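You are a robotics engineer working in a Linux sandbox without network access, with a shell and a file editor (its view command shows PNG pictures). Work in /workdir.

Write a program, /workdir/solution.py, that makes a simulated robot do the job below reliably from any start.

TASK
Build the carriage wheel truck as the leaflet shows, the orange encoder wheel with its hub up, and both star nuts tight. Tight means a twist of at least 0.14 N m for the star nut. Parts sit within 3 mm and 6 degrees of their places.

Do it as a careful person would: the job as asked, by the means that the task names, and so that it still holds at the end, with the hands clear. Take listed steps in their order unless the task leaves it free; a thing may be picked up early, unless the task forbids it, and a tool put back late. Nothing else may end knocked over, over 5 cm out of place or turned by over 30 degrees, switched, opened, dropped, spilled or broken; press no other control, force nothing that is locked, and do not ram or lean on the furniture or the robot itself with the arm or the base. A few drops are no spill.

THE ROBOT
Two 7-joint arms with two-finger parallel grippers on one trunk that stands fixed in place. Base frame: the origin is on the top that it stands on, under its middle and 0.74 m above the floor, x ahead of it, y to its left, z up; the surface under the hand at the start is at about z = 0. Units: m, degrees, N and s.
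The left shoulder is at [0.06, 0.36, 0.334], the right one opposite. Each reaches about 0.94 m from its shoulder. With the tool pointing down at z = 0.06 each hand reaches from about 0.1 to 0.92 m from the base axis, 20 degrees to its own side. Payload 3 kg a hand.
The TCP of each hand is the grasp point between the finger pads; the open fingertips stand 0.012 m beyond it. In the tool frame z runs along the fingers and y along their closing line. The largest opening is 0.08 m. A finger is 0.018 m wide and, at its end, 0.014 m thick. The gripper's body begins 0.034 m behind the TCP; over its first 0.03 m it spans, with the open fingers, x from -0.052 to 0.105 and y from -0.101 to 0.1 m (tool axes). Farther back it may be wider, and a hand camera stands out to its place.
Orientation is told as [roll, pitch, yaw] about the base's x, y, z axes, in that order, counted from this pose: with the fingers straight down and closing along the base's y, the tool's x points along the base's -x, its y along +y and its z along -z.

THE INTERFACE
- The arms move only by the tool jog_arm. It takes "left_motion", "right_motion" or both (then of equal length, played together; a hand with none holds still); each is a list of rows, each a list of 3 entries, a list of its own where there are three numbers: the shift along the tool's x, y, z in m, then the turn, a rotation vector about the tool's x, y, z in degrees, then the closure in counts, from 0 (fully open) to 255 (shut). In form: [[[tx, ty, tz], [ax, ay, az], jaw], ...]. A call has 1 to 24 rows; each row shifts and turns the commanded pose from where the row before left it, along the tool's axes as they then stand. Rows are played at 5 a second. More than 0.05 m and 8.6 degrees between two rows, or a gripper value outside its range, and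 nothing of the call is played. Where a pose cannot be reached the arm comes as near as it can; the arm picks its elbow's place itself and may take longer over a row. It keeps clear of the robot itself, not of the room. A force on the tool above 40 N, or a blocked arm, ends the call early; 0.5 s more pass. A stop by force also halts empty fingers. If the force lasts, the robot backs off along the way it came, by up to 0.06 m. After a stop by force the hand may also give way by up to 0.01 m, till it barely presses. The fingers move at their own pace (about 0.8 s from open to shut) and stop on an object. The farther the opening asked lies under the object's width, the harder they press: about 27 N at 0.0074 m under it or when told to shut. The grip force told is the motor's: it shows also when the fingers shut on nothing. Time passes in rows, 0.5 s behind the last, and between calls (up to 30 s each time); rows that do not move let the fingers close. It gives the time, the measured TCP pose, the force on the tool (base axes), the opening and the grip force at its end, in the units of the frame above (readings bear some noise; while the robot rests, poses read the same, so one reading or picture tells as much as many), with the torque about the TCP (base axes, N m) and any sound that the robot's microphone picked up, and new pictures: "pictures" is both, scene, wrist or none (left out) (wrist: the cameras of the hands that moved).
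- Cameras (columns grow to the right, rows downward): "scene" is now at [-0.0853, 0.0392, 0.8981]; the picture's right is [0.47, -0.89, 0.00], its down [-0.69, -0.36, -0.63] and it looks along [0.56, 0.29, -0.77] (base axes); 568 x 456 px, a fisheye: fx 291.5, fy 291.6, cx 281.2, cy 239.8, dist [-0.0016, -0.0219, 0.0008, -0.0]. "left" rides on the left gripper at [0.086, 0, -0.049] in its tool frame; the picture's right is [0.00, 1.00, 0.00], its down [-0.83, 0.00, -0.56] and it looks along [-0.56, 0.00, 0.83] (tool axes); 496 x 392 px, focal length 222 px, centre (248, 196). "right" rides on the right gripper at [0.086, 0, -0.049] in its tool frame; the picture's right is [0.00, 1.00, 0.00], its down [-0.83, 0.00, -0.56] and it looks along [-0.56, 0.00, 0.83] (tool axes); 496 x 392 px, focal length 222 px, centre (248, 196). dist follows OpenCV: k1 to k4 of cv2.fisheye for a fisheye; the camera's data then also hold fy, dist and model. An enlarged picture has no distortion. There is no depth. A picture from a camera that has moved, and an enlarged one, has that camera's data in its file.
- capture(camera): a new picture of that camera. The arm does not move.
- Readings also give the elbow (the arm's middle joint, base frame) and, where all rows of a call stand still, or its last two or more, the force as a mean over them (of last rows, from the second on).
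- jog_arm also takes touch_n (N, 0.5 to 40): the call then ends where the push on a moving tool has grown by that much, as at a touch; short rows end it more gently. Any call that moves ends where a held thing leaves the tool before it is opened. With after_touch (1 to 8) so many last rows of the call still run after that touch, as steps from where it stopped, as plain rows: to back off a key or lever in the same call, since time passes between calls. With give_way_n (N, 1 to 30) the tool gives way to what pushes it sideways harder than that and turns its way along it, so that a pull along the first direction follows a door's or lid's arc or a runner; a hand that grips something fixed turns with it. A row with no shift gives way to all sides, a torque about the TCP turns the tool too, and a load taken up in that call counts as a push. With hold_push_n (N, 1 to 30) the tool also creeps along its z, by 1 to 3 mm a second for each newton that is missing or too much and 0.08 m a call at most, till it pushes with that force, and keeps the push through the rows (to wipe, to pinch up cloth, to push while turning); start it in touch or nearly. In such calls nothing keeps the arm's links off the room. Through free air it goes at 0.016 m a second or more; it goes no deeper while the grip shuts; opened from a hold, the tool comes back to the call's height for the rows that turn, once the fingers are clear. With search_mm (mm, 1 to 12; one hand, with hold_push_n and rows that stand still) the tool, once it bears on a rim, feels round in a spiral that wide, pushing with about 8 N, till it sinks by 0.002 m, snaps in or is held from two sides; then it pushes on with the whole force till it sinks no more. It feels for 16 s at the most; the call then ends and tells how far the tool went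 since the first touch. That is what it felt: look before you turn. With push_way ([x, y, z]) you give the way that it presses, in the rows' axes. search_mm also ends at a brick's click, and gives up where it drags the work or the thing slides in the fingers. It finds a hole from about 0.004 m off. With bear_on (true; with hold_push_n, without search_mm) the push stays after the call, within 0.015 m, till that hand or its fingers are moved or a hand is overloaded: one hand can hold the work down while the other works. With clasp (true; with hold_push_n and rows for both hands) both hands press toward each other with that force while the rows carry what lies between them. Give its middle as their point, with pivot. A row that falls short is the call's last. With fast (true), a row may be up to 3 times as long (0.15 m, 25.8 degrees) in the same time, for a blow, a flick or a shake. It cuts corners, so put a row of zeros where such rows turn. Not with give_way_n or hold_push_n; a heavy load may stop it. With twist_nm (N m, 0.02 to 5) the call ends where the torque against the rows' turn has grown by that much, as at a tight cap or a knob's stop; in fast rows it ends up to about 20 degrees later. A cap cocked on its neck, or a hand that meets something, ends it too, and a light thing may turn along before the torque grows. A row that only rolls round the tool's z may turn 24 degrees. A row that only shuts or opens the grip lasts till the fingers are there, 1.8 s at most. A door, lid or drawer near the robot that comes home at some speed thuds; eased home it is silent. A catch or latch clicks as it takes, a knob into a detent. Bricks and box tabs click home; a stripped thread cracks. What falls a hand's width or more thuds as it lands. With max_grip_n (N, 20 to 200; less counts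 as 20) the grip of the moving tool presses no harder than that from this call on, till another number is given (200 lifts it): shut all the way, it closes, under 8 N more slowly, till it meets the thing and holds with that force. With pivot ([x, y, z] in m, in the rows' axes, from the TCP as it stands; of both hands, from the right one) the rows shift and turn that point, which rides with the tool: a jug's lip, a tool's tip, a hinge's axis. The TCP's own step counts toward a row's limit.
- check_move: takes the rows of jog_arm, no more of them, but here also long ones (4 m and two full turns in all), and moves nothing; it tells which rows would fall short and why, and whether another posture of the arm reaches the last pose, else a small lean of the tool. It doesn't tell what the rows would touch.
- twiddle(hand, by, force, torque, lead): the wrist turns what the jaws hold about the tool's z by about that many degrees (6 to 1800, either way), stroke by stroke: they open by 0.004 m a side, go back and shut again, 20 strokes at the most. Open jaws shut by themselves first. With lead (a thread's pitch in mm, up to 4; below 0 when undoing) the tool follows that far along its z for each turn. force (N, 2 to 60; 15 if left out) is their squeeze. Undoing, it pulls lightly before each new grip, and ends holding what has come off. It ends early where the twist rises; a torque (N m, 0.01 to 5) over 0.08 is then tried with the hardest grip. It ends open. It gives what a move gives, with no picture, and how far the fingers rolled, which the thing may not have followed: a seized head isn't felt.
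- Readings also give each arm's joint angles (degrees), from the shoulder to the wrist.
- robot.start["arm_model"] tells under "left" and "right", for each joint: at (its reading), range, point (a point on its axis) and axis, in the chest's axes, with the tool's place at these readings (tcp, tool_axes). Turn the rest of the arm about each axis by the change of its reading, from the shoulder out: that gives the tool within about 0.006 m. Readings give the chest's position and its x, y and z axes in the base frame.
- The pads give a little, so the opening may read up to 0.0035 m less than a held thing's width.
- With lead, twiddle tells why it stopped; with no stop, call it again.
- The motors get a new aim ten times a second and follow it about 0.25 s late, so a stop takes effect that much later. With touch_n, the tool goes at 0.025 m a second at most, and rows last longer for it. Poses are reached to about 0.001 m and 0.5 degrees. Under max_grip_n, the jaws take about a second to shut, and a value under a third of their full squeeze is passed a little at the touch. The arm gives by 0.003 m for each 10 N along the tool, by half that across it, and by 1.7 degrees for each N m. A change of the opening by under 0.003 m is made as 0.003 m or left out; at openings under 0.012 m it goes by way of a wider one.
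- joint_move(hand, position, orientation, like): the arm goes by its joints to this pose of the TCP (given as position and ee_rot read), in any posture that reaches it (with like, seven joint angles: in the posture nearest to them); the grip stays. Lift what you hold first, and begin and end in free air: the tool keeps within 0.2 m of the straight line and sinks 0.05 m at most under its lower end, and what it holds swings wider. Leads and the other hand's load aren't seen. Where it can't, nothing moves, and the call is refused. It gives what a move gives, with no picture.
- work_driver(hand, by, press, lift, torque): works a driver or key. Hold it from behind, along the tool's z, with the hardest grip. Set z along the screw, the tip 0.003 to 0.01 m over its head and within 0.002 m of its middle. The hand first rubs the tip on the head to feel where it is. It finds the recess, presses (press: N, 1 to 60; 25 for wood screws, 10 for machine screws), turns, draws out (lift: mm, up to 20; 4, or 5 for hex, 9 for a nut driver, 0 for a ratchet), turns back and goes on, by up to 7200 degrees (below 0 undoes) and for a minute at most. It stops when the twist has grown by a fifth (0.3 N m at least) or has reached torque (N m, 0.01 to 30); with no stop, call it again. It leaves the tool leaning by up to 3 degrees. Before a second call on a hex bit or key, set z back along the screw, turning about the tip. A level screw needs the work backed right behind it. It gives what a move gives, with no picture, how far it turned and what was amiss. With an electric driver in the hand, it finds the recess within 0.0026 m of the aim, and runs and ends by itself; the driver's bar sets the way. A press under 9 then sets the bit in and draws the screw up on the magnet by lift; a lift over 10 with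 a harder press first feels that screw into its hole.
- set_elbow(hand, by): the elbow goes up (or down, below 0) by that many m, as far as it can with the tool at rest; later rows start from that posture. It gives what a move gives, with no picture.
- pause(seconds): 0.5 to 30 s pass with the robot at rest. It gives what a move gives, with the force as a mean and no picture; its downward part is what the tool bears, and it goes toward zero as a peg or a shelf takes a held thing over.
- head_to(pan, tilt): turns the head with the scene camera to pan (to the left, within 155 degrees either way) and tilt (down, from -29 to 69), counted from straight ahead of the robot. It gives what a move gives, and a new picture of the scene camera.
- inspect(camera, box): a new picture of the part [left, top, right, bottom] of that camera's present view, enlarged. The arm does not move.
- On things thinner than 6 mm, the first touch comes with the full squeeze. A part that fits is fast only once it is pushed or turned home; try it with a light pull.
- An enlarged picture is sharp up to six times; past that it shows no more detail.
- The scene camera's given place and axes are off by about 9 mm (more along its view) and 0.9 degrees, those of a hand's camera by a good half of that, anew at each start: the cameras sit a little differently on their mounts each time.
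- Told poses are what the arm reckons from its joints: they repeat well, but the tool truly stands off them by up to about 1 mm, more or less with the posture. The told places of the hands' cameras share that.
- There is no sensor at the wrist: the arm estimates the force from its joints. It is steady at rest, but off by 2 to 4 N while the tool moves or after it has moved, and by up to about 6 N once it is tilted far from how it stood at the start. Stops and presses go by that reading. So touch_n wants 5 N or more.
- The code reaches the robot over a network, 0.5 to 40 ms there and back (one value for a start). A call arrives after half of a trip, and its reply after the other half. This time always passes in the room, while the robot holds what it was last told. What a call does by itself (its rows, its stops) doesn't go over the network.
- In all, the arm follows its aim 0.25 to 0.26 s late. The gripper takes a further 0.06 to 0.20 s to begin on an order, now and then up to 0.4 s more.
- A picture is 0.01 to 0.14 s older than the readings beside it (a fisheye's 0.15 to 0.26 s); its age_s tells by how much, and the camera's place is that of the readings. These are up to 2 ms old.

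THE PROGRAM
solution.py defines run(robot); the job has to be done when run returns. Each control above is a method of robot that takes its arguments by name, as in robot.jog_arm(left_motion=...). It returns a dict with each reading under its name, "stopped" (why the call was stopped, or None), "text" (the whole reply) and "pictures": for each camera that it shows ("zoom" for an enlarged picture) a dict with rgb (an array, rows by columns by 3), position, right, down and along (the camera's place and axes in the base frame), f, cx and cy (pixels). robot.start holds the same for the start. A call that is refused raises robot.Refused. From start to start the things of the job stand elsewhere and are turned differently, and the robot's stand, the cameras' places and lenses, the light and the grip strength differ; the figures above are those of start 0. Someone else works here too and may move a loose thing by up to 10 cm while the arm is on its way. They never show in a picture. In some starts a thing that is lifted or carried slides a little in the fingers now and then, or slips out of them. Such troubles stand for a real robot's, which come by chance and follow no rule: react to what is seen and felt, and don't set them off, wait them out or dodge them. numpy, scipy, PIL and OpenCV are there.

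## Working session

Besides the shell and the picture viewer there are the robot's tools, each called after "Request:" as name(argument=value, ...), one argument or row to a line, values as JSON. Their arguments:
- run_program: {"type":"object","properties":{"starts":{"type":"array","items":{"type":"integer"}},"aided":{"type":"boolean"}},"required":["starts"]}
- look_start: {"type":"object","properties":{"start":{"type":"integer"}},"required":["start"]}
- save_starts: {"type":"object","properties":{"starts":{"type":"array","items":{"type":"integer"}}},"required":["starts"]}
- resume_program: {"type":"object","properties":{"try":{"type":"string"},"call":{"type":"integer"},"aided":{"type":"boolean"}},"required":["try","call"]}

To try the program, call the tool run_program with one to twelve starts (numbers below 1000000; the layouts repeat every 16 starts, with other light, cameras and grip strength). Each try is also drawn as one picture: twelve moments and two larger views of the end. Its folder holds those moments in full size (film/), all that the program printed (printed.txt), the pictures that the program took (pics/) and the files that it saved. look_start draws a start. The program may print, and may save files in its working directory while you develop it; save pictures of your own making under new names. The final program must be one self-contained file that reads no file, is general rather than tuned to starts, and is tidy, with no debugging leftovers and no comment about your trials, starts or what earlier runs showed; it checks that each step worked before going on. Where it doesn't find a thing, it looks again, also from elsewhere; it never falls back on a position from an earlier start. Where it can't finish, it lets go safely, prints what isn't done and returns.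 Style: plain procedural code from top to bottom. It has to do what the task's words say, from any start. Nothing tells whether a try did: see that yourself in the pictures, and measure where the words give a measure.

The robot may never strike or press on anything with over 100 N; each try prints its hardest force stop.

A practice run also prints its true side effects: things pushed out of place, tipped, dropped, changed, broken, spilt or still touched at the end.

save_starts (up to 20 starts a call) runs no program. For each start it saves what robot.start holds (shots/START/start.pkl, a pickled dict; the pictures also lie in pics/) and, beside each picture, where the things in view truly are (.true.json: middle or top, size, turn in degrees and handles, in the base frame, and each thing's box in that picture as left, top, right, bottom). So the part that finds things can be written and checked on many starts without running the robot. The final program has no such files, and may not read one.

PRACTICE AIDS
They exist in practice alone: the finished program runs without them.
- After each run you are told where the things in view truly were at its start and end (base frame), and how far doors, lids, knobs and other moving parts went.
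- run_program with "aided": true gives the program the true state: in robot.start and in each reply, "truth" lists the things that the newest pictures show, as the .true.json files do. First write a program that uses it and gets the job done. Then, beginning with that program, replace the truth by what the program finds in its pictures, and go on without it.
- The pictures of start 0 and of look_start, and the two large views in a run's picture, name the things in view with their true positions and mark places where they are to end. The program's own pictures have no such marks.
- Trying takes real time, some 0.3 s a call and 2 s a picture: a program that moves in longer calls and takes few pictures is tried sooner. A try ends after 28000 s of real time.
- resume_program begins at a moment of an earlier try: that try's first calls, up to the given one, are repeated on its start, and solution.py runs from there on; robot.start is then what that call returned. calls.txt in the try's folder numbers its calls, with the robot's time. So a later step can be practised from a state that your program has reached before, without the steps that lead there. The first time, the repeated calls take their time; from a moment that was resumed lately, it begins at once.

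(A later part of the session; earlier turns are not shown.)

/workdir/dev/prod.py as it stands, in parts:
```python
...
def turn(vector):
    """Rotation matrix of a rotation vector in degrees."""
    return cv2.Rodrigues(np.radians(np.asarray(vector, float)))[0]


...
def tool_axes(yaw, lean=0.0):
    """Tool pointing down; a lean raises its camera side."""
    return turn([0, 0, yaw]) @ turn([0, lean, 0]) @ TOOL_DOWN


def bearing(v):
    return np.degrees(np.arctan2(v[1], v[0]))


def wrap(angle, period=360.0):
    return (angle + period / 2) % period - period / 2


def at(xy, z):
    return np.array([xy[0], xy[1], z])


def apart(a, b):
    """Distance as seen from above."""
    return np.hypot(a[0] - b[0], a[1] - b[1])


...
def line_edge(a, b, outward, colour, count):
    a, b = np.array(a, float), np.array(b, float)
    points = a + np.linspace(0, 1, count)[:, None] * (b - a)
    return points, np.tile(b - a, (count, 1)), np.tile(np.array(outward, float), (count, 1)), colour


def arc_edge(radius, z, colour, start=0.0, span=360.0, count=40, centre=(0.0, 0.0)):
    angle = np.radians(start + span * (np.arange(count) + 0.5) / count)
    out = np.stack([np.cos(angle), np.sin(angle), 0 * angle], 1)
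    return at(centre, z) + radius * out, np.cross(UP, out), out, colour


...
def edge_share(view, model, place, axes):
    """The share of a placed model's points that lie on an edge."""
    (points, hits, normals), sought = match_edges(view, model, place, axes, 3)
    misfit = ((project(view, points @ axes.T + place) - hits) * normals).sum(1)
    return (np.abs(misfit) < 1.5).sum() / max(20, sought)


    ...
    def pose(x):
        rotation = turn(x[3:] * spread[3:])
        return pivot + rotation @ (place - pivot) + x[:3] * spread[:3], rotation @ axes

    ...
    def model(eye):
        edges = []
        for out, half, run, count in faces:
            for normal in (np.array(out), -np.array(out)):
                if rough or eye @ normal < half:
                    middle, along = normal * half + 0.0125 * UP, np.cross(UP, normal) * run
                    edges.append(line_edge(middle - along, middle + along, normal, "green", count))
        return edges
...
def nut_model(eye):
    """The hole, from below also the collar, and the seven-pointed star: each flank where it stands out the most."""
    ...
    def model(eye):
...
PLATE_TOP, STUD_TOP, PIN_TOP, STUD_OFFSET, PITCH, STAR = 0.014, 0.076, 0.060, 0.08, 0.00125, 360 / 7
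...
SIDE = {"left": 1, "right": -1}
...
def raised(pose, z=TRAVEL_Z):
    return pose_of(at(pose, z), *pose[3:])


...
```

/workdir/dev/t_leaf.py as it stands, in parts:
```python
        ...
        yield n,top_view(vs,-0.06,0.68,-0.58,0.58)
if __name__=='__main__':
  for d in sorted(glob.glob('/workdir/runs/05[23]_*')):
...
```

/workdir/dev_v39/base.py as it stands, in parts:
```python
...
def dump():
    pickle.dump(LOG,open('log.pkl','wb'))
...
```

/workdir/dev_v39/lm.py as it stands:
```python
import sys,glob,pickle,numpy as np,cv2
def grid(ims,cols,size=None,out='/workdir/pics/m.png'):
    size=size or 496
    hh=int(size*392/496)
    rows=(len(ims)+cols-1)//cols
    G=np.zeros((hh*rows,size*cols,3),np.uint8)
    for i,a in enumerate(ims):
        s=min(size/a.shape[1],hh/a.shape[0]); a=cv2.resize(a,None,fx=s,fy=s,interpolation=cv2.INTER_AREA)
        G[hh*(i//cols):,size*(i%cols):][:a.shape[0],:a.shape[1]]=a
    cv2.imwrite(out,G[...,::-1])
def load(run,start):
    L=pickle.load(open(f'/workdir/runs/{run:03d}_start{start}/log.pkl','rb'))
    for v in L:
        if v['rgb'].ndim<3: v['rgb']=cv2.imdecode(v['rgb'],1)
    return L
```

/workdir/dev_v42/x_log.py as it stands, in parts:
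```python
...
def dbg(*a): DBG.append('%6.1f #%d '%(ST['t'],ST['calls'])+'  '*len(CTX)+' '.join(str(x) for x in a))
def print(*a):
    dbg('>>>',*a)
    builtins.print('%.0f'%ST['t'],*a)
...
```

View /workdir/pics/m.png

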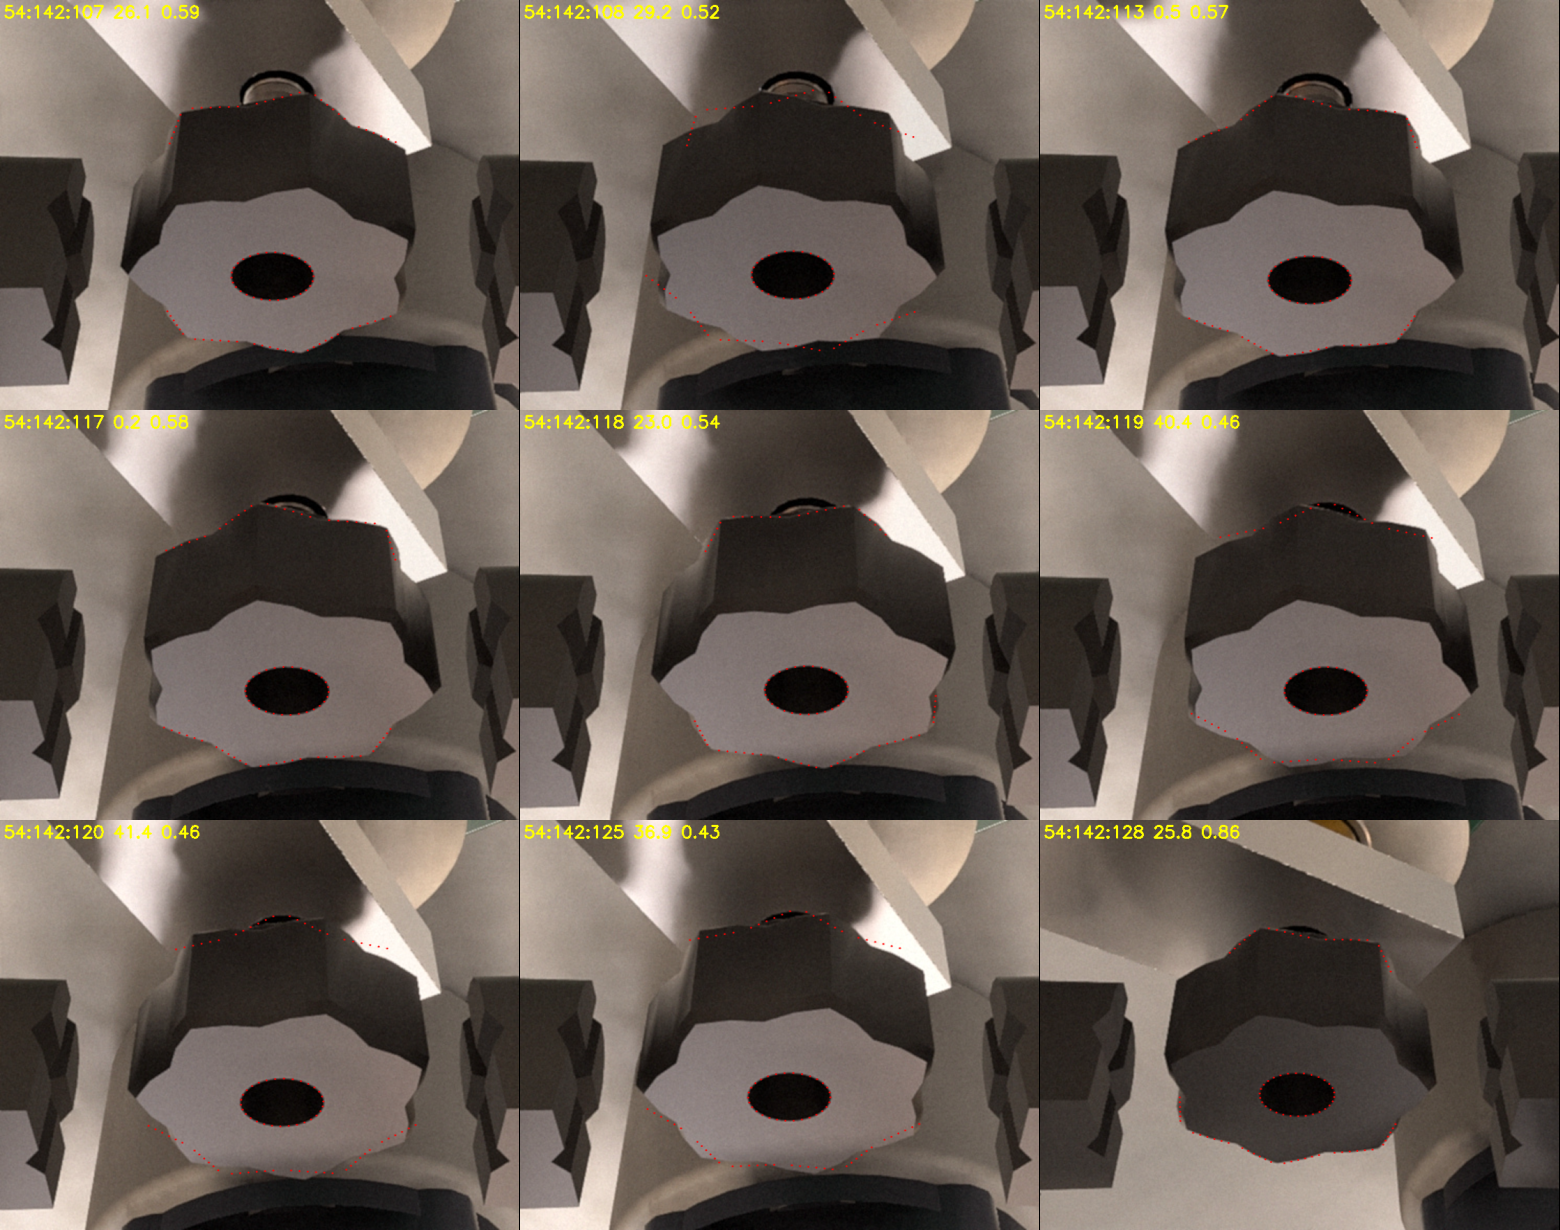

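```bash
cd /workdir/dev; export OMP_NUM_THREADS=1; cat > t_wr.py <<'E'
exec(open('prod.py').read())
import glob,re
def wrist(hand,pose):
    f=tool_axes(*pose[3:])[:,2]; r=pose[:3]-0.21*f-[0.06,0.36*SIDE[hand],0.333]
    return np.hypot(r@f,np.linalg.norm(np.cross(r,f))-0.088)
def P(m): return np.array([float(m[1])/1e3,float(m[2])/1e3,float(m[3])/1e3,float(m[4]),float(m[5])])
pat=r'\[([-\d.]+) ([-\d.]+) ([-\d.]+) y([-\d.]+) l([-\d.]+)\]'
ok=[]
for f in sorted(glob.glob('/workdir/runs/*/dbg.txt')):
    if int(f.split('/')[3][:3])<31: continue
    seen=set()
    for l in open(f):
        m=re.search(pat,l)
        if not m: continue
        if ' goto ' in l:
            h='left' if 'goto left' in l else 'right'; p=P(m)
            if p[2]<0.1: ok.append(min(wrist(h,raised(p,z)) for z in (p[2],0.08,0.12)))
        elif 'out of reach' in l or 'blocked' in l:
            h='left' if 'left hand' in l else 'right'; p=P(m); why=re.search(r'\((?:row \d+: )?((?:the arm|joint|arm near)[^;()]*)',l)
            key=(tuple((p[:2]*20).round()),round(p[3]/20))
            if key in seen: continue
            seen.add(key); print(f.split('/')[3],h,m[0],'wrist %.3f'%wrist(h,p),'post %.3f'%apart(p,(0,0)),why and why[1])
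print(np.histogram(ok,[0,0.19,0.2,0.21,0.22,0.23,0.24,0.26,0.3,1]))
E
python3 t_wr.py
```

```text
031_start50 right [279.5 -77.9 54.5 y82.6 l-30.1] wrist 0.228 post 0.290 joint 6 at its end 
031_start55 left [326.1 242.6 70.9 y-69.5 l0.0] wrist 0.209 post 0.406 joint 4 at its end 
034_start48 right [290.2 299.9 159.6 y221.0 l48.1] wrist 0.504 post 0.417 the arm would meet the robot's body
034_start48 right [260.9 299.5 159.8 y-1.9 l5.5] wrist 0.608 post 0.397 the arm would meet the other arm
035_start63 left [302.7 143.0 127.4 y-86.8 l15.1] wrist 0.281 post 0.335 the arm would meet the robot's body
035_start71 left [325.3 243.0 70.7 y-69.4 l0.1] wrist 0.209 post 0.406 joint 4 at its end 
036_start75 right [116.6 210.3 34.4 y-21.3 l14.7] wrist 0.483 post 0.240 the arm would meet the robot's body
036_start79 left [299.7 233.1 122.4 y-49.5 l1.4] wrist 0.188 post 0.380 the arm would meet the robot's body
036_start80 left [320.6 385.3 123.5 y0.4 l0.0] wrist 0.174 post 0.501 the arm would meet the robot's body
036_start80 right [291.4 -367.6 62.8 y0.3 l15.0] wrist 0.206 post 0.469 the arm would meet the robot's body
036_start82 left [176.2 -205.5 109.8 y-109.0 l0.1] wrist 0.490 post 0.271 the arm would meet the other arm
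036_start83 right [185.2 118.1 121.4 y266.9 l15.1] wrist 0.357 post 0.220 joint 1, 2 at its end 
037_start84 right [139.0 -42.2 40.9 y195.4 l-0.2] wrist 0.253 post 0.145 the arm would meet the robot's body
037_start84 left [138.9 -42.5 75.9 y-63.8 l0.0] wrist 0.326 post 0.145 the arm would meet the robot's body
037_start84 left [139.0 -42.6 75.9 y-169.0 l0.2] wrist 0.326 post 0.145 the arm would meet the robot's body
037_start84 left [139.0 -42.3 76.6 y-199.2 l0.0] wrist 0.325 post 0.145 the arm would meet the robot's body
037_start84 left [138.9 -42.3 77.0 y-229.1 l0.3] wrist 0.324 post 0.145 the arm would meet the robot's body
037_start84 right [138.4 -42.9 43.4 y16.1 l-0.3] wrist 0.251 post 0.145 the arm would meet the robot's body
037_start85 right [239.2 -127.4 101.8 y82.3 l-4.0] wrist 0.195 post 0.271 the arm would meet the robot's body
046_start114 left [178.3 -202.8 118.4 y-108.0 l0.2] wrist 0.488 post 0.270 the arm would meet the other arm
046_start119 left [324.0 243.6 70.7 y-69.6 l0.2] wrist 0.208 post 0.405 joint 4 at its end 
046_start130 left [175.3 -203.5 118.7 y-108.3 l0.5] wrist 0.489 post 0.269 the arm would meet the other arm
052_start126 left [125.8 -12.2 81.3 y-151.1 l-0.4] wrist 0.293 post 0.126 arm near the robot's body
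052_start127 left [299.0 234.0 121.8 y-49.3 l1.8] wrist 0.188 post 0.380 the arm would meet the robot's body
052_start127 left [128.2 76.1 41.0 y-120.9 l-0.1] wrist 0.220 post 0.149 the arm would meet the robot's body
052_start127 left [125.1 70.8 70.6 y-120.9 l0.1] wrist 0.215 post 0.144 joint 4 at its end 
052_start132 left [357.7 118.6 123.3 y-193.3 l39.8] wrist 0.212 post 0.377 joint 4, 6 at its end 
052_start132 left [139.0 -41.9 77.5 y-63.1 l0.0] wrist 0.325 post 0.145 the arm would meet the robot's body
052_start132 right [138.3 -42.3 39.9 y136.0 l-0.1] wrist 0.253 post 0.145 the arm would meet the robot's body
054_start153 right [320.9 -231.3 70.3 y71.6 l0.0] wrist 0.210 post 0.396 the arm would meet the robot's body
054_start153 right [321.1 -230.5 68.6 y101.6 l-0.2] wrist 0.210 post 0.395 joint 4 at its end 
054_start153 right [322.2 -231.5 67.6 y131.5 l-0.0] wrist 0.211 post 0.397 joint 4 at its end 
054_start167 left [325.9 242.1 71.5 y-68.4 l0.0] wrist 0.209 post 0.406 joint 4 at its end 
(array([  29,   34,  107,   69,   74,   90,  103,  335, 1295]), array([0.  , 0.19, 0.2 , 0.21, 0.22, 0.23, 0.24, 0.26, 0.3 , 1.  ]))
```

```bash
cd /workdir/dev; export OMP_NUM_THREADS=1; cat > t_star0.py <<'E'
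import glob,pickle,re
OUT=[]
for f in sorted(glob.glob('/workdir/runs/*/log.pkl')):
    run,start=map(int,re.findall(r'(\d+)_start(\d+)',f)[0])
    if run not in (35,36,37,45,46,52,54): continue
    L=pickle.load(open(f,'rb')); seq=[]
    for i,v in enumerate(L):
        if v['tag']=='tighten/see_part': seq.append(dict({k:v[k] for k in ('rgb','f','cx','cy','place','axes','tool')},fit=v['fits'][-1],name=f'{run}:{start}:{i}'))
        elif seq: OUT.append(seq); seq=[]
pickle.dump(OUT,open('/tmp/stars.pkl','wb')); print(len(OUT),sum(map(len,OUT)))
E
python3 t_star0.py; cat > t_star.py <<'E'
exec(open('prod.py').read())
from lm import *
np.set_printoptions(suppress=True,precision=2,linewidth=220)
def star_model(eye):
    edges=[arc_edge(0.0043,0.016,"dark",count=30)]
    for tip in np.arange(7)*STAR:
        for valley in (tip-STAR/2,tip+STAR/2):
            a,b=turn([0,0,tip])[:,0],turn([0,0,valley])[:,0]
            p,q=at(0.01535*a,0.016),at(0.01295*b,0.016)
            edges.append(line_edge(0.85*p+0.15*q,0.15*p+0.85*q,a+b,"any",6))
    return edges
def merged(model):
    def m(eye):
        e=model(eye); out=[]
        for c in ('dark','any'):
            s=[x[:3] for x in e if x[3]==c]
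            if s: out.append((*[np.vstack(k) for k in zip(*s)],c))
        return out
    return m
def both(eye): return star_model(eye)+[(*e[:3],'any') for e in nut_model(eye)[1:] if e[0][0,2]<0.01]
M=dict(top=merged(star_model),both=merged(both))
if __name__=='__main__':
    S=pickle.load(open('/tmp/stars.pkl','rb')); name=sys.argv[1]; R=[]
    for seq in S:
        r=[]
        for o in seq:
            v=dict(o,rgb=cv2.imdecode(o['rgb'],1)); p=o['fit'][0]
            spins=np.arange(0,STAR-0.1,STAR/26)
            sh=np.array([edge_share(v,M[name],p,turn([0,0,s])) for s in spins]); i=sh.argmax()
            r.append((spins[i],sh[i],sh[np.abs(wrap(spins-spins[i],STAR))>10].max(),bearing(o['fit'][1][:,0]),o['fit'][2]))
        R.append((seq[0]['name'],np.array(r)))
    pickle.dump(R,open(f'/tmp/star_{name}.pkl','wb'))
    A=np.vstack([r for _,r in R]); d=np.abs(wrap(A[:,0]-A[:,3],STAR))
    print(name,len(A),'share',np.percentile(A[:,1],[0,1,10,50]),'margin',np.percentile(A[:,1]-A[:,2],[0,1,10,50]),'diff',np.percentile(d,[50,90,99,100]),(d>6).sum())
    for n,r in R:
        d=np.abs(wrap(r[:,0]-r[:,3],STAR))
        if d.max()>6: print(n,'new',np.abs(wrap(np.diff(r[:,0]),STAR)).round(),'old',np.abs(wrap(np.diff(r[:,3]),STAR)).round(),'minsh',r[:,1].min().round(2),r[:,4].min().round(2))
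E
time (python3 t_star.py top > /tmp/o1 & python3 t_star.py both > /tmp/o2; wait); cut -c1-260 /tmp/o1 | head -30; cut -c1-260 /tmp/o2 | head -30
```

```text
141 2483
top 2483 share [0.2  0.67 0.81 0.88] margin [0.   0.25 0.33 0.44] diff [ 0.53  1.14  1.65 22.23] 4
54:142:107 new [26.] old [3.] minsh 0.9 0.52
54:142:113 new [26. 26. 26. 26. 24. 24. 26.] old [25. 25. 25. 25. 23. 17.  1.] minsh 0.8 0.46
54:142:125 new [] old [] minsh 0.83 0.43
both 2483 share [0.18 0.6  0.76 0.83] margin [0.01 0.22 0.32 0.43] diff [ 0.52  1.11  1.58 22.23] 4
54:142:107 new [26.] old [3.] minsh 0.85 0.52
54:142:113 new [26. 26. 26. 26. 24. 24. 26.] old [25. 25. 25. 25. 23. 17.  1.] minsh 0.74 0.46
54:142:125 new [] old [] minsh 0.79 0.43
real	5m9.527s
user	8m39.449s
sys	0m7.133s
```

```bash
cd /workdir/dev; cat x_res.py x_stuck.py | head -90
```

```text
_sv=survey
def survey(robot):
    if not ST.get('res'):
        ST['res']=1
        for s in WORLD['seats'][:FILLED]: s['filled']=s['done']=True
        WORLD['dropped']|=set(DROPPED)
    return _sv(robot)
_fl=fill
def fill(robot,seat):
    i=[k for k,s in enumerate(WORLD['seats']) if s is seat][0]
    if FILLED<=i<UPTO: _fl(robot,seat)
_run2=run
def run(robot):
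    if not all(h in (robot.start.get('pictures') or {}) for h in SIDE):
        robot.start['pictures']={h:robot.capture(camera=h)['pictures'][h] for h in SIDE}
    _run2(robot)
_cv=clear_view
def clear_view(robot):
    if not ST.get('stuck'):
        ST['stuck']=1
        ARMS['right']['parked']=True
        ARMS['left'].update(jaw=255,held=dict(kind='spacer',place=np.array([0,0,0.0135]),axes=TOOL_DOWN.T,share=0.9))
        WORLD.update(plate=(np.array([0.3174,0.0867,0.0009]),91.9),leaflet=(np.array([0.527,0.2,0]),1.0),
            loose=[new_part(k,np.array([x,y,0]),a,3) for k,x,y,a in (('encoder',0.282,-0.368,0),('bar',0.446,-0.015,113),('nut',0.193,0.124,0),('nut',0.139,0.008,0))])
        for s in WORLD['seats'][:FILLED]: s['filled']=s['done']=True
        raise Trouble('test')
    park(robot,'left')
    # the right arm's joint move, too
    use(robot,'right');move(robot,'right',pose_of((0.33,-0.25,0.12),-60,15))
    global find_way
    keep=find_way;find_way=lambda *a:None
    unfold(robot,'right');find_way=keep
    print('right after unfold',ST['last']['right_joint angles'],ARMS['right']['pose'].round(3))
    park(robot,'right')
```

```bash
cd /workdir/dev; ls; wc -l p*.py; ls ../runs | tail -20
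```

```text
a1.py
a2.py
a3.py
a4.py
base.py
d.sh
e1.py
e2.py
e3.py
e30.py
e31.py
e32.py
e4.py
e40.py
e41.py
e42.py
e43.py
e44.py
e5.py
e50.py
e51.py
e52.py
e6.py
e7.py
e8.py
e9.py
ed.py
eng.py
ev1.py
f1.py
f2.py
f3.py
f4.py
g1.py
g2.py
g3.py
gw.py
layouts.json
lm.py
mk.sh
mkd.sh
mont.py
mounts.pkl
mounts2.pkl
ortho0.py
ov.py
p1_head.py
p2_geom.py
p3_fit.py
p3m_models.py
p4_find.py
p5_arm.py
p6_plan.py
p7_look.py
p8_job.py
pf.py
prod.py
sh1.py
sheet.py
t1.py
t2.py
t3.py
t4.py
t5.py
t6.py
t7.py
t8.py
t_133.py
t_e.py
t_end.py
t_f.py
t_h.py
t_leaf.py
t_leaf2.py
t_lean.py
t_n.py
t_nv.py
t_plan.py
t_push.py
t_push2.py
t_push3.py
t_push4.py
t_rim.py
t_seat.py
t_seat0.py
t_seat2.py
t_seat3.py
t_seat4.py
t_st.py
t_st2.py
t_star.py
t_star0.py
t_v.py
t_w.py
t_wr.py
x_arm.py
x_drop.py
x_drop2.py
x_drop3.py
x_e1.py
x_exp.py
x_log.py
x_par.py
x_res.py
x_run.py
x_slide.py
x_stuck.py
x_tight.py
x_walk.py
    11 p1_head.py
    58 p2_geom.py
   146 p3_fit.py
   140 p3m_models.py
   126 p4_find.py
   244 p5_arm.py
   199 p6_plan.py
   281 p7_look.py
   675 p8_job.py
    32 pf.py
  1880 prod.py
  3792 total
053_start141
053_start142
053_start143
053_start145
053_start146
053_start147
053_start148
053_start149
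054_start140
054_start142
054_start150
054_start151
054_start152
054_start153
054_start154
054_start155
054_start156
054_start167
054_start171
054_start176
```

```bash
cd /workdir/dev; cat p1_head.py p2_geom.py p5_arm.py p6_plan.py
```

```text
"""Builds the carriage wheel truck.

The head camera finds the parts. The hand cameras, calibrated on their own finger
pads, measure each part on the table and again in the grip, and measure the plate
just before a part goes onto a stud. Lengths are in m, angles in degrees.
"""
import cv2
import numpy as np
from scipy.ndimage import gaussian_filter1d
from scipy.spatial.transform import Rotation

# ---------------------------------------------------------------- geometry

UP = np.array([0.0, 0.0, 1.0])
TOOL_DOWN = np.diag([-1.0, 1.0, -1.0])


def turn(vector):
    """Rotation matrix of a rotation vector in degrees."""
    return cv2.Rodrigues(np.radians(np.asarray(vector, float)))[0]


def turn_vector(matrix):
    return Rotation.from_matrix(matrix).as_rotvec(degrees=True)


def tool_axes(yaw, lean=0.0):
    """Tool pointing down; a lean raises its camera side."""
    return turn([0, 0, yaw]) @ turn([0, lean, 0]) @ TOOL_DOWN


def bearing(v):
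    return np.degrees(np.arctan2(v[1], v[0]))


def wrap(angle, period=360.0):
    return (angle + period / 2) % period - period / 2


def at(xy, z):
    return np.array([xy[0], xy[1], z])


def apart(a, b):
    """Distance as seen from above."""
    return np.hypot(a[0] - b[0], a[1] - b[1])


def box_corners(half_x, half_y, z0, z1):
    return np.array([[a * half_x, b * half_y, z] for a in (-1, 1) for b in (-1, 1) for z in (z0, z1)])


def project(view, points):
    """Pixels of points in a view: a picture with its camera's place and axes."""
    d = (np.asarray(points, float) - view["place"]) @ view["axes"]
    if "dist" in view:
        r = np.maximum(np.hypot(d[..., 0], d[..., 1]), 1e-9)
        angle = np.arctan2(r, d[..., 2])
        scale = angle * (1 + sum(k * angle ** (2 * i + 2) for i, k in enumerate(view["dist"]))) / r
    else:
        scale = 1 / np.maximum(d[..., 2], 1e-3)
    return np.stack([view["cx"] + view["f"] * d[..., 0] * scale, view["cy"] + view["f"] * d[..., 1] * scale], -1)


def inside(view, pixels, margin):
    height, width = view["rgb"].shape[:2]
    return ((pixels > margin) & (pixels < np.array([width, height]) - margin)).all(-1)




# ---------------------------------------------------------------- moving the arms
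# A pose is [x, y, z, yaw, lean]. The yaw is not wrapped, so it also tells how far the wrist is wound.

SIDE = {"left": 1, "right": -1}
TRAVEL_Z = 0.12
OPEN_POSTURE = [40, -30, 0, 140, 0, 70, 0]

# For each hand: its pose and opening, what it holds, how its camera is mounted, and the poses that it shuns.
ARMS = {}

# plate, leaflet: place and yaw. measured_by: the hand that measured the plate last. seats: where the parts belong.
# loose: the parts lying about. lost: the hand that lost a part, and where. dropped: the kinds that may lie overturned.
# head_error: the head camera's offset. leeway: how much nearer than usual a hand may go to the leaflet.
WORLD = {}


class Trouble(Exception):
    """Something did not work and has to be tried anew."""


def pose_of(place, yaw, lean=0.0):
    return np.array([*place, yaw, lean], float)


def raised(pose, z=TRAVEL_Z):
    return pose_of(at(pose, z), *pose[3:])


def backed(pose, distance):
    """The pose that far back along the fingers."""
    return pose_of(pose[:3] - distance * tool_axes(*pose[3:])[:, 2], *pose[3:])


def heading(hand, place):
    """The direction from an arm's base to a place."""
    return bearing((place[0] - 0.06, place[1] - 0.36 * SIDE[hand]))


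def wound(hand, place, yaw):
    """About the angle of the last joint."""
    return SIDE[hand] * (yaw - heading(hand, place))


def note(reply):
    for hand, arm in ARMS.items():
        place = np.array(reply[hand + "_position"])
        axes = Rotation.from_euler("xyz", reply[hand + "_ee_rot"], degrees=True).as_matrix() @ TOOL_DOWN
        rough_yaw = heading(hand, place) + SIDE[hand] * reply[hand + "_joint angles"][6]
        yaw = rough_yaw + wrap(bearing(axes[:, 1]) - 90 - rough_yaw)
        arm.update(place=place, axes=axes, opening=reply[hand + "_width"],
                   pose=pose_of(place, yaw, np.degrees(np.arctan2(axes[2, 0], -axes[2, 2]))))
    return reply


def settle(robot):
    note(robot.pause(seconds=0.5))


def steps(start, goals, shift, angle):
    """Poses on the way through some goals, no farther apart than this."""
    poses = []
    for goal in goals:
        way = goal - start
        count = int(max(1, np.ceil(np.linalg.norm(way[:3]) / shift), np.ceil(np.linalg.norm(way[3:]) / angle)))
        poses += [start + way * (i + 1) / count for i in range(count)]
        start = goal
    return poses


def rows_through(hand, poses):
    place, axes, rows = ARMS[hand]["place"], ARMS[hand]["axes"], []
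    for pose in poses:
        goal = tool_axes(*pose[3:])
        rows.append([((pose[:3] - place) @ axes).tolist(), turn_vector(axes.T @ goal).tolist(), ARMS[hand]["jaw"]])
        place, axes = pose[:3], goal
    return rows


def is_empty(hand):
    """Whether the fingers are shut farther than any part lets them."""
    return ARMS[hand]["opening"] < 0.012


def check_grip(hand):
    if ARMS[hand]["held"] and is_empty(hand):
        raise Trouble(f"the {ARMS[hand]['held']['kind']} has slipped out of the fingers")


def jog(robot, hand, rows, **options):
    """Plays rows. Tells whether they ran to their end."""
    reply = note(robot.jog_arm(**{hand + "_motion": rows}, **options))
    if "left the tool" in reply["text"]:
        settle(robot)
    check_grip(hand)
    return not reply["stopped"] and "stopped in row" not in reply["text"]


def move(robot, hand, *goals):
    """Moves in straight lines through some goals."""
    for goal in goals:
        poses = steps(ARMS[hand]["pose"], [goal], 0.04, 7.5)
        if not jog(robot, hand, rows_through(hand, poses[:24])):
            raise Trouble("a move was stopped")
        miss = ARMS[hand]["pose"] - poses[:24][-1]
        if np.linalg.norm(miss[:3]) > 0.008 or np.abs(miss[3:]).max() > 3:
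            raise Trouble("the arm fell short")
        if len(poses) > 24:
            move(robot, hand, goal)


def why_not(robot, hand, goals):
    """Why the arm could not go through some goals, or None if it can."""
    try:
        rows = rows_through(hand, steps(ARMS[hand]["pose"], goals, 1.0, 45))
        text = robot.check_move(**{hand + "_motion": rows})["text"]
    except robot.Refused as refusal:
        return str(refusal)
    return text if "short" in text else None


def rise(robot, hand, *goals):
    """Moves up through some goals, or a little beside them where the robot's own body is in the way."""
    swerves = [pose_of(size * turn([0, 0, way])[:, 0], 0) for size in (0.005, 0.015) for way in range(0, 360, 60)]
    ways = ([goal + swerve for goal in goals] for swerve in [0] + swerves)
    move(robot, hand, *next((way for way in ways if not why_not(robot, hand, way)), goals))


def shift(robot, hand, way, step=0.004, **options):
    """Shifts the tool without turning it. Tells whether it went all the way."""
    arm = ARMS[hand]
    count = int(np.clip(np.ceil(np.linalg.norm(way) / step), 1, 24))
    row = [(way @ arm["axes"] / count).tolist(), [0, 0, 0], arm["jaw"]]
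    return jog(robot, hand, [row] * count, **options)


def aim(robot, hand, point, target, tolerance):
    """Brings a point of the tool over a target by small corrections."""
    arm = ARMS[hand]
    for _ in range(8):
        miss = target - arm["place"] - arm["axes"] @ point
        if np.hypot(*miss[:2]) < tolerance and abs(miss[2]) < 0.0012:
            break
        shift(robot, hand, 0.65 * miss)
        settle(robot)


def set_jaws(robot, hand, opening, **options):
    ARMS[hand]["jaw"] = int(round(255 * (1 - min(opening, 0.08) / 0.08)))
    jog(robot, hand, [[[0, 0, 0], [0, 0, 0], ARMS[hand]["jaw"]]], **options)


def grip(robot, hand, kind, force):
    """Shuts the fingers on a part."""
    set_jaws(robot, hand, 0.0, max_grip_n=force)
    settle(robot)
    return fits_fingers(hand, kind)


def fits_fingers(hand, kind):
    """Whether the fingers stand as far apart as a part is wide."""
    return abs(ARMS[hand]["opening"] + 0.001 - KINDS[kind]["width"]) < 0.004


def hub(hand, z, yaw=None, lean=0.0):
    """A pose in the open middle of the table."""
    place = (0.36, 0.12 * SIDE[hand], z)
    return pose_of(place, heading(hand, place) if yaw is None else yaw, lean)


def park_pose(hand):
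    return pose_of((0.33, 0.7 * SIDE[hand], 0.42), 45 * SIDE[hand])


def park(robot, hand):
    """Takes an arm to its side of the table, out of the head camera's view."""
    if not ARMS[hand]["parked"]:
        way = find_way(robot, hand, [hub(hand, 0.3)])
        move(robot, hand, *(way or [raised(ARMS[hand]["pose"], 0.3), hub(hand, 0.3)]), park_pose(hand))
        ARMS[hand]["parked"] = True


def use(robot, hand):
    """Makes this the working arm."""
    for other in ARMS:
        if other != hand:
            park(robot, other)
    if ARMS[hand]["parked"]:
        ARMS[hand]["parked"] = False
        move(robot, hand, hub(hand, 0.3))
    if not ARMS[hand]["calibrated"]:
        calibrate(robot, hand)


# ---------------------------------------------------------------- the hand cameras

CAMERA_PLACE = np.array([0.086, 0.0, -0.049])
CAMERA_AXES = turn([0, -34.25, 0]) @ turn([0, 0, 90])


def hand_view(robot, hand, points=None, margin=8):
    """A picture from a hand camera, enlarged round some points if any are given."""
    arm = ARMS[hand]
    camera = dict(place=arm["place"] + arm["axes"] @ arm["mount"][0], axes=arm["axes"] @ arm["mount"][1])
    if points is None:
        picture = robot.capture(camera=hand)["pictures"][hand]
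    else:
        pixels, size = project({**arm["lens"], **camera}, points), np.array(arm["lens"]["rgb"].shape[1::-1])
        low, high = (pixels.min(0) - margin).clip(0, size), (pixels.max(0) + margin).clip(0, size)
        half = size / 2 * np.clip(((high - low) / size).max(), 1 / 6, 1)
        middle = np.clip((low + high) / 2, half, size - half)
        box = [int(round(edge)) for edge in (*(middle - half), *(middle + half))]
        picture = robot.inspect(camera=hand, box=box)["pictures"]["zoom"]
    return dict({key: picture[key] for key in ("rgb", "f", "cx", "cy")}, **camera,
                tool=(arm["place"], arm["axes"], arm["opening"]))


def calibrate(robot, hand):
    """Finds how the camera truly sits on the hand, from where it sees the finger pads."""
    arm = ARMS[hand]
    set_jaws(robot, hand, 0.08)

    def sight(sides, margin):
        pads = np.vstack([box_corners(0.0095, 0.006, -0.007, 0.012) + [0, side * (arm["opening"] / 2 + 0.005), 0]
                          for side in sides])
        view = hand_view(robot, hand, pads @ arm["axes"].T + arm["place"], margin)
        del view["tool"]
        return dict(view, place=CAMERA_PLACE, axes=CAMERA_AXES), pad_model(arm["opening"])

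    for attempt in range(4):
        settle(robot)
        arm["mount"], spread = (CAMERA_PLACE, CAMERA_AXES), [0.005] * 3 + [0.6] * 3
        both = sight((-1, 1), 45)
        depths = [(-CAMERA_PLACE * k, np.eye(3)) for k in np.arange(-0.22, 0.23, 0.02)]
        place, axes, _ = fit_pose([both], *slide_onto_edges(*both, depths, 60), spread, (8, 5, 3))
        arm["mount"] = axes.T @ (CAMERA_PLACE - place), axes.T @ CAMERA_AXES
        place, axes, share = fit_pose([sight((-1,), 6), sight((1,), 6)], place, np.eye(3), spread, (15, 8, 4, 3))
        arm["mount"] = axes.T @ (CAMERA_PLACE - place), axes.T @ CAMERA_AXES
        if share > 0.9 - 0.1 * attempt:
            arm["calibrated"] = True
            return
        move(robot, hand, hub(hand, 0.3, heading(hand, arm["place"]) - SIDE[hand] * (45 + 45 * attempt), 15))
    raise Trouble("the finger pads were not seen")


# ---------------------------------------------------------------- keeping clear of things

def pillar(xy, radius, top):
    """Points on the top and the side of an upright cylinder."""
    rings = [(r, top) for r in np.arange(radius, 0, -0.008)] + [(radius, z) for z in np.arange(top, 0, -0.012)[1:]]
    return np.vstack([arc_edge(r, z, "", count=max(6, int(r / 0.0012)), centre=xy)[0] for r, z in rings])


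def sheet(place, axes, half_x, half_y, spacing=0.009):
    x, y = np.meshgrid(*[np.linspace(-half, half, int(2 * half / spacing) + 2) for half in (half_x, half_y)])
    return place + np.stack([x.ravel(), y.ravel()], 1) @ axes[:, :2].T


def part_points(kind, place, axes):
    shape = KINDS[kind]
    if kind == "bar":
        return sheet(place + shape["height"] * axes[:, 2], axes, *shape["half"])
    return pillar((0, 0), shape["half"][0], shape["height"]) @ axes.T + place


def seat_place(seat):
    """Where the underside of a part belongs."""
    place, yaw = WORLD["plate"]
    return place + turn([0, 0, yaw]) @ [seat["stud"] * STUD_OFFSET, 0, seat["z"]]


def support(place):
    """The height of the top on which a loose part would lie at a place."""
    if WORLD["plate"] is None:
        return 0.0
    x, y, _ = np.abs((place - WORLD["plate"][0]) @ turn([0, 0, WORLD["plate"][1]]))
    tops = [PLATE_TOP if x < 0.12 and y < 0.04 else 0.0]
    for seat in WORLD["seats"]:
        on_wheel = seat["kind"] == "wheel" and apart(place, seat_place(seat)) < 0.026
        on_bar = seat["kind"] == "bar" and x < 0.098 and y < 0.013
        if seat["filled"] and (on_wheel or on_bar):
            tops.append(seat["z"] + KINDS[seat["kind"]]["height"])
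    return max(tops)


def wanted(kind):
    return sum(seat["kind"] == kind and not seat["filled"] for seat in WORLD["seats"])


def likely_parts(kind):
    """The loose parts of a kind, no more of them than are still wanted."""
    parts = [part for part in WORLD["loose"] if part["kind"] == kind]
    return sorted(parts, key=lambda part: -part["score"])[:wanted(kind)]


def obstacles(but=None):
    """Points on everything that stands on the table. With a part: all but that part and what it lies on."""
    points = [pillar((0, 0), 0.05, 0.06), sheet(np.array([0.015, 0, 0.1]), np.eye(3), 0.05, 0.025)]
    points += [part_points(part["kind"], part["place"], part_axes(part)) for part in WORLD["loose"] if part is not but
               and (part["score"] > 1.5 or any(part is likely for likely in likely_parts(part["kind"])))]
    if WORLD["leaflet"] is not None:
        edge, axes = WORLD["leaflet"][0], turn([0, 0, WORLD["leaflet"][1]])
        for slope in (-1, 1):
            middle = edge + axes @ [0.092 + 0.052 * slope + WORLD["leeway"], 0, 0.135]
            points.append(sheet(middle, axes @ turn([0, 70 * slope, 0]), 0.145, 0.22 - WORLD["leeway"], 0.014))
    if WORLD["plate"] is not None:
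        axes = turn([0, 0, WORLD["plate"][1]])
        points.append(sheet(WORLD["plate"][0] + PLATE_TOP * UP, axes, 0.12, 0.04))
        for stud, top in ((-1, STUD_TOP), (0, PIN_TOP), (1, STUD_TOP)):
            points.append(pillar(seat_place(dict(stud=stud, z=0)), 0.004, top))
        points += [part_points(seat["kind"], seat_place(seat), axes) for seat in WORLD["seats"] if seat["filled"]]
    points = np.vstack(points)
    return points[(points - but["place"]) @ but["tilt"][:, 2] > 0.002] if but else points


def hand_boxes(opening):
    """Low and high corners, in the tool frame, of boxes round the fingers, body, camera and wrist."""
    y = opening / 2
    return np.array([[[-0.010, y, -0.008], [0.010, y + 0.013, 0.012]],
                     [[-0.010, -y - 0.013, -0.008], [0.010, -y, 0.012]],
                     [[-0.012, y, -0.036], [0.012, y + 0.026, -0.008]],
                     [[-0.012, -y - 0.026, -0.036], [0.012, -y, -0.008]],
                     [[-0.028, -0.105, -0.17], [0.028, 0.105, -0.034]],
                     [[-0.055, -0.022, -0.10], [0.108, 0.022, -0.044]],
                     [[-0.055, -0.055, -0.30], [0.055, 0.055, -0.10]]])


def gap(points, boxes):
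    outside = np.maximum(0, np.maximum(boxes[:, None, 0] - points, points - boxes[:, None, 1]))
    return np.sqrt((outside ** 2).sum(-1).min(initial=1.0))


def clearance(poses, opening, points, held=None):
    """The least distance from the hand, and from what it holds, to the points."""
    boxes, least = hand_boxes(opening), 1.0
    for pose in poses:
        near = (points[np.hypot(*(points[:, :2] - pose[:2]).T) < 0.25] - pose[:3]) @ tool_axes(*pose[3:])
        least = min(least, gap(near, boxes))
        if held:
            corners = kind_corners(held["kind"], 0, np.eye(3))
            least = min(least, gap((near - held["place"]) @ held["axes"], corners[None, [0, -1]]))
    return least


def alike(poses, pose):
    return (np.abs(poses - pose) < [0.05, 0.05, 1, 25, 8]).all(-1)


def shun(hand, pose):
    """Notes that a pose did not work, so that others are preferred from now on."""
    ARMS[hand]["shunned"] = np.vstack([ARMS[hand]["shunned"], pose])


def strain(hand, pose):
    """How awkward a pose is for an arm: 0 is easy, infinity is out of reach."""
    fingers = tool_axes(*pose[3:])[:, 2]
    flange = pose[:3] - 0.21 * fingers
    reach = flange - [0.06, 0.36 * SIDE[hand], 0.333]
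    wrist = np.hypot(reach @ fingers, np.linalg.norm(np.cross(reach, fingers)) - 0.088)
    angle, other_arm = wound(hand, pose, pose[3]), apart(flange, (0.06, -0.36 * SIDE[hand]))
    if not (0.16 < wrist < 0.68 and -200 < angle < 110 and other_arm > 0.14):
        return np.inf
    crowding = 40 * max(0, 0.215 - wrist) + 15 * max(0, 0.3 - other_arm)
    setbacks = alike(ARMS[hand]["shunned"], pose).sum()
    return crowding + wrist + ((angle + 25) / 130) ** 2 + abs(pose[4]) / 20 + 1.5 * setbacks


def find_way(robot, hand, goals):
    """A clear way to the first goal from which the arm can go on through the others, or None."""
    arm, goal = ARMS[hand], goals[0]
    start, points = arm["pose"], obstacles()

    def middle(pose):
        return hub(hand, max(TRAVEL_Z, goal[2]), pose[3] - heading(hand, pose) + hub(hand, 0)[3], pose[4])

    for way in ([goal], [middle(goal), goal], [middle(start), middle(goal), goal]):
        if clearance(steps(start, way, 0.02, 10), arm["opening"], points, arm["held"]) > 0.005:
            reason = why_not(robot, hand, way + goals[1:])
            if not reason:
                return way
            if "no clear posture" in reason:
                break
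    return None


def unfold(robot, hand):
    """Frees an arm that has folded up so far that no straight way leads back to the middle of the table."""
    if not find_way(robot, hand, [hub(hand, TRAVEL_Z)]):
        goal = hub(hand, 0.4)
        rise(robot, hand, raised(ARMS[hand]["pose"], 0.35))
        note(robot.joint_move(hand=hand, position=goal[:3].tolist(), orientation=[0, 0, goal[3]], like=OPEN_POSTURE))


def first(entry):
    return entry[0]


def rank(hand, options, opening, points, least=0.002):
    """Cost and poses of the options whose poses are clear of the points, the best first."""
    ranked = []
    for poses in options:
        cost = max(strain(hand, pose) for pose in poses)
        if cost < np.inf:
            room = clearance(steps(poses[0], poses, 0.025, 15), opening, points)
            if room > least:
                ranked.append((cost + 2 * max(0, 1 - room / 0.025) ** 2 + 4 * max(0, 1 - room / 0.01), poses))
    return sorted(ranked, key=first)


def go_to_best(robot, hand, ranked):
    """Goes to the first pose of the best option that the arm can follow. Returns that option, or None."""
    ranked = list(ranked)
    for _ in range(min(len(ranked), 50)):
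        _, poses = ranked.pop(0)
        way = find_way(robot, hand, poses)
        if way:
            move(robot, hand, *way)
            return poses
        shun(hand, poses[-1])
        ranked = sorted(((cost + 1.5 * alike(other[-1], poses[-1]), other) for cost, other in ranked), key=first)
    return None


def send_best_hand(robot, rankings, opening):
    """Takes the hand with the best option to its first pose. Returns that hand and option, or twice None."""
    for hand in sorted((hand for hand in rankings if rankings[hand]),
                       key=lambda hand: min(map(first, rankings[hand])) + 0.3 * ARMS[hand]["parked"]):
        use(robot, hand)
        set_jaws(robot, hand, opening)
        poses = go_to_best(robot, hand, sorted(rankings[hand], key=first))
        if poses:
            return hand, poses
    return None, None


def yaws_at(hand, place, period=None, phase=0.0):
    """The yaws that the wrist allows at a place: every 15 degrees, or those that repeat a phase."""
    middle = heading(hand, place) - 45 * SIDE[hand]
    if period is None:
        return middle + np.arange(-150, 151, 15)
    nearest = middle + wrap(phase - middle, period)
    return [yaw for yaw in nearest + period * np.arange(-1, 2) if abs(yaw - middle) < 156]
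```

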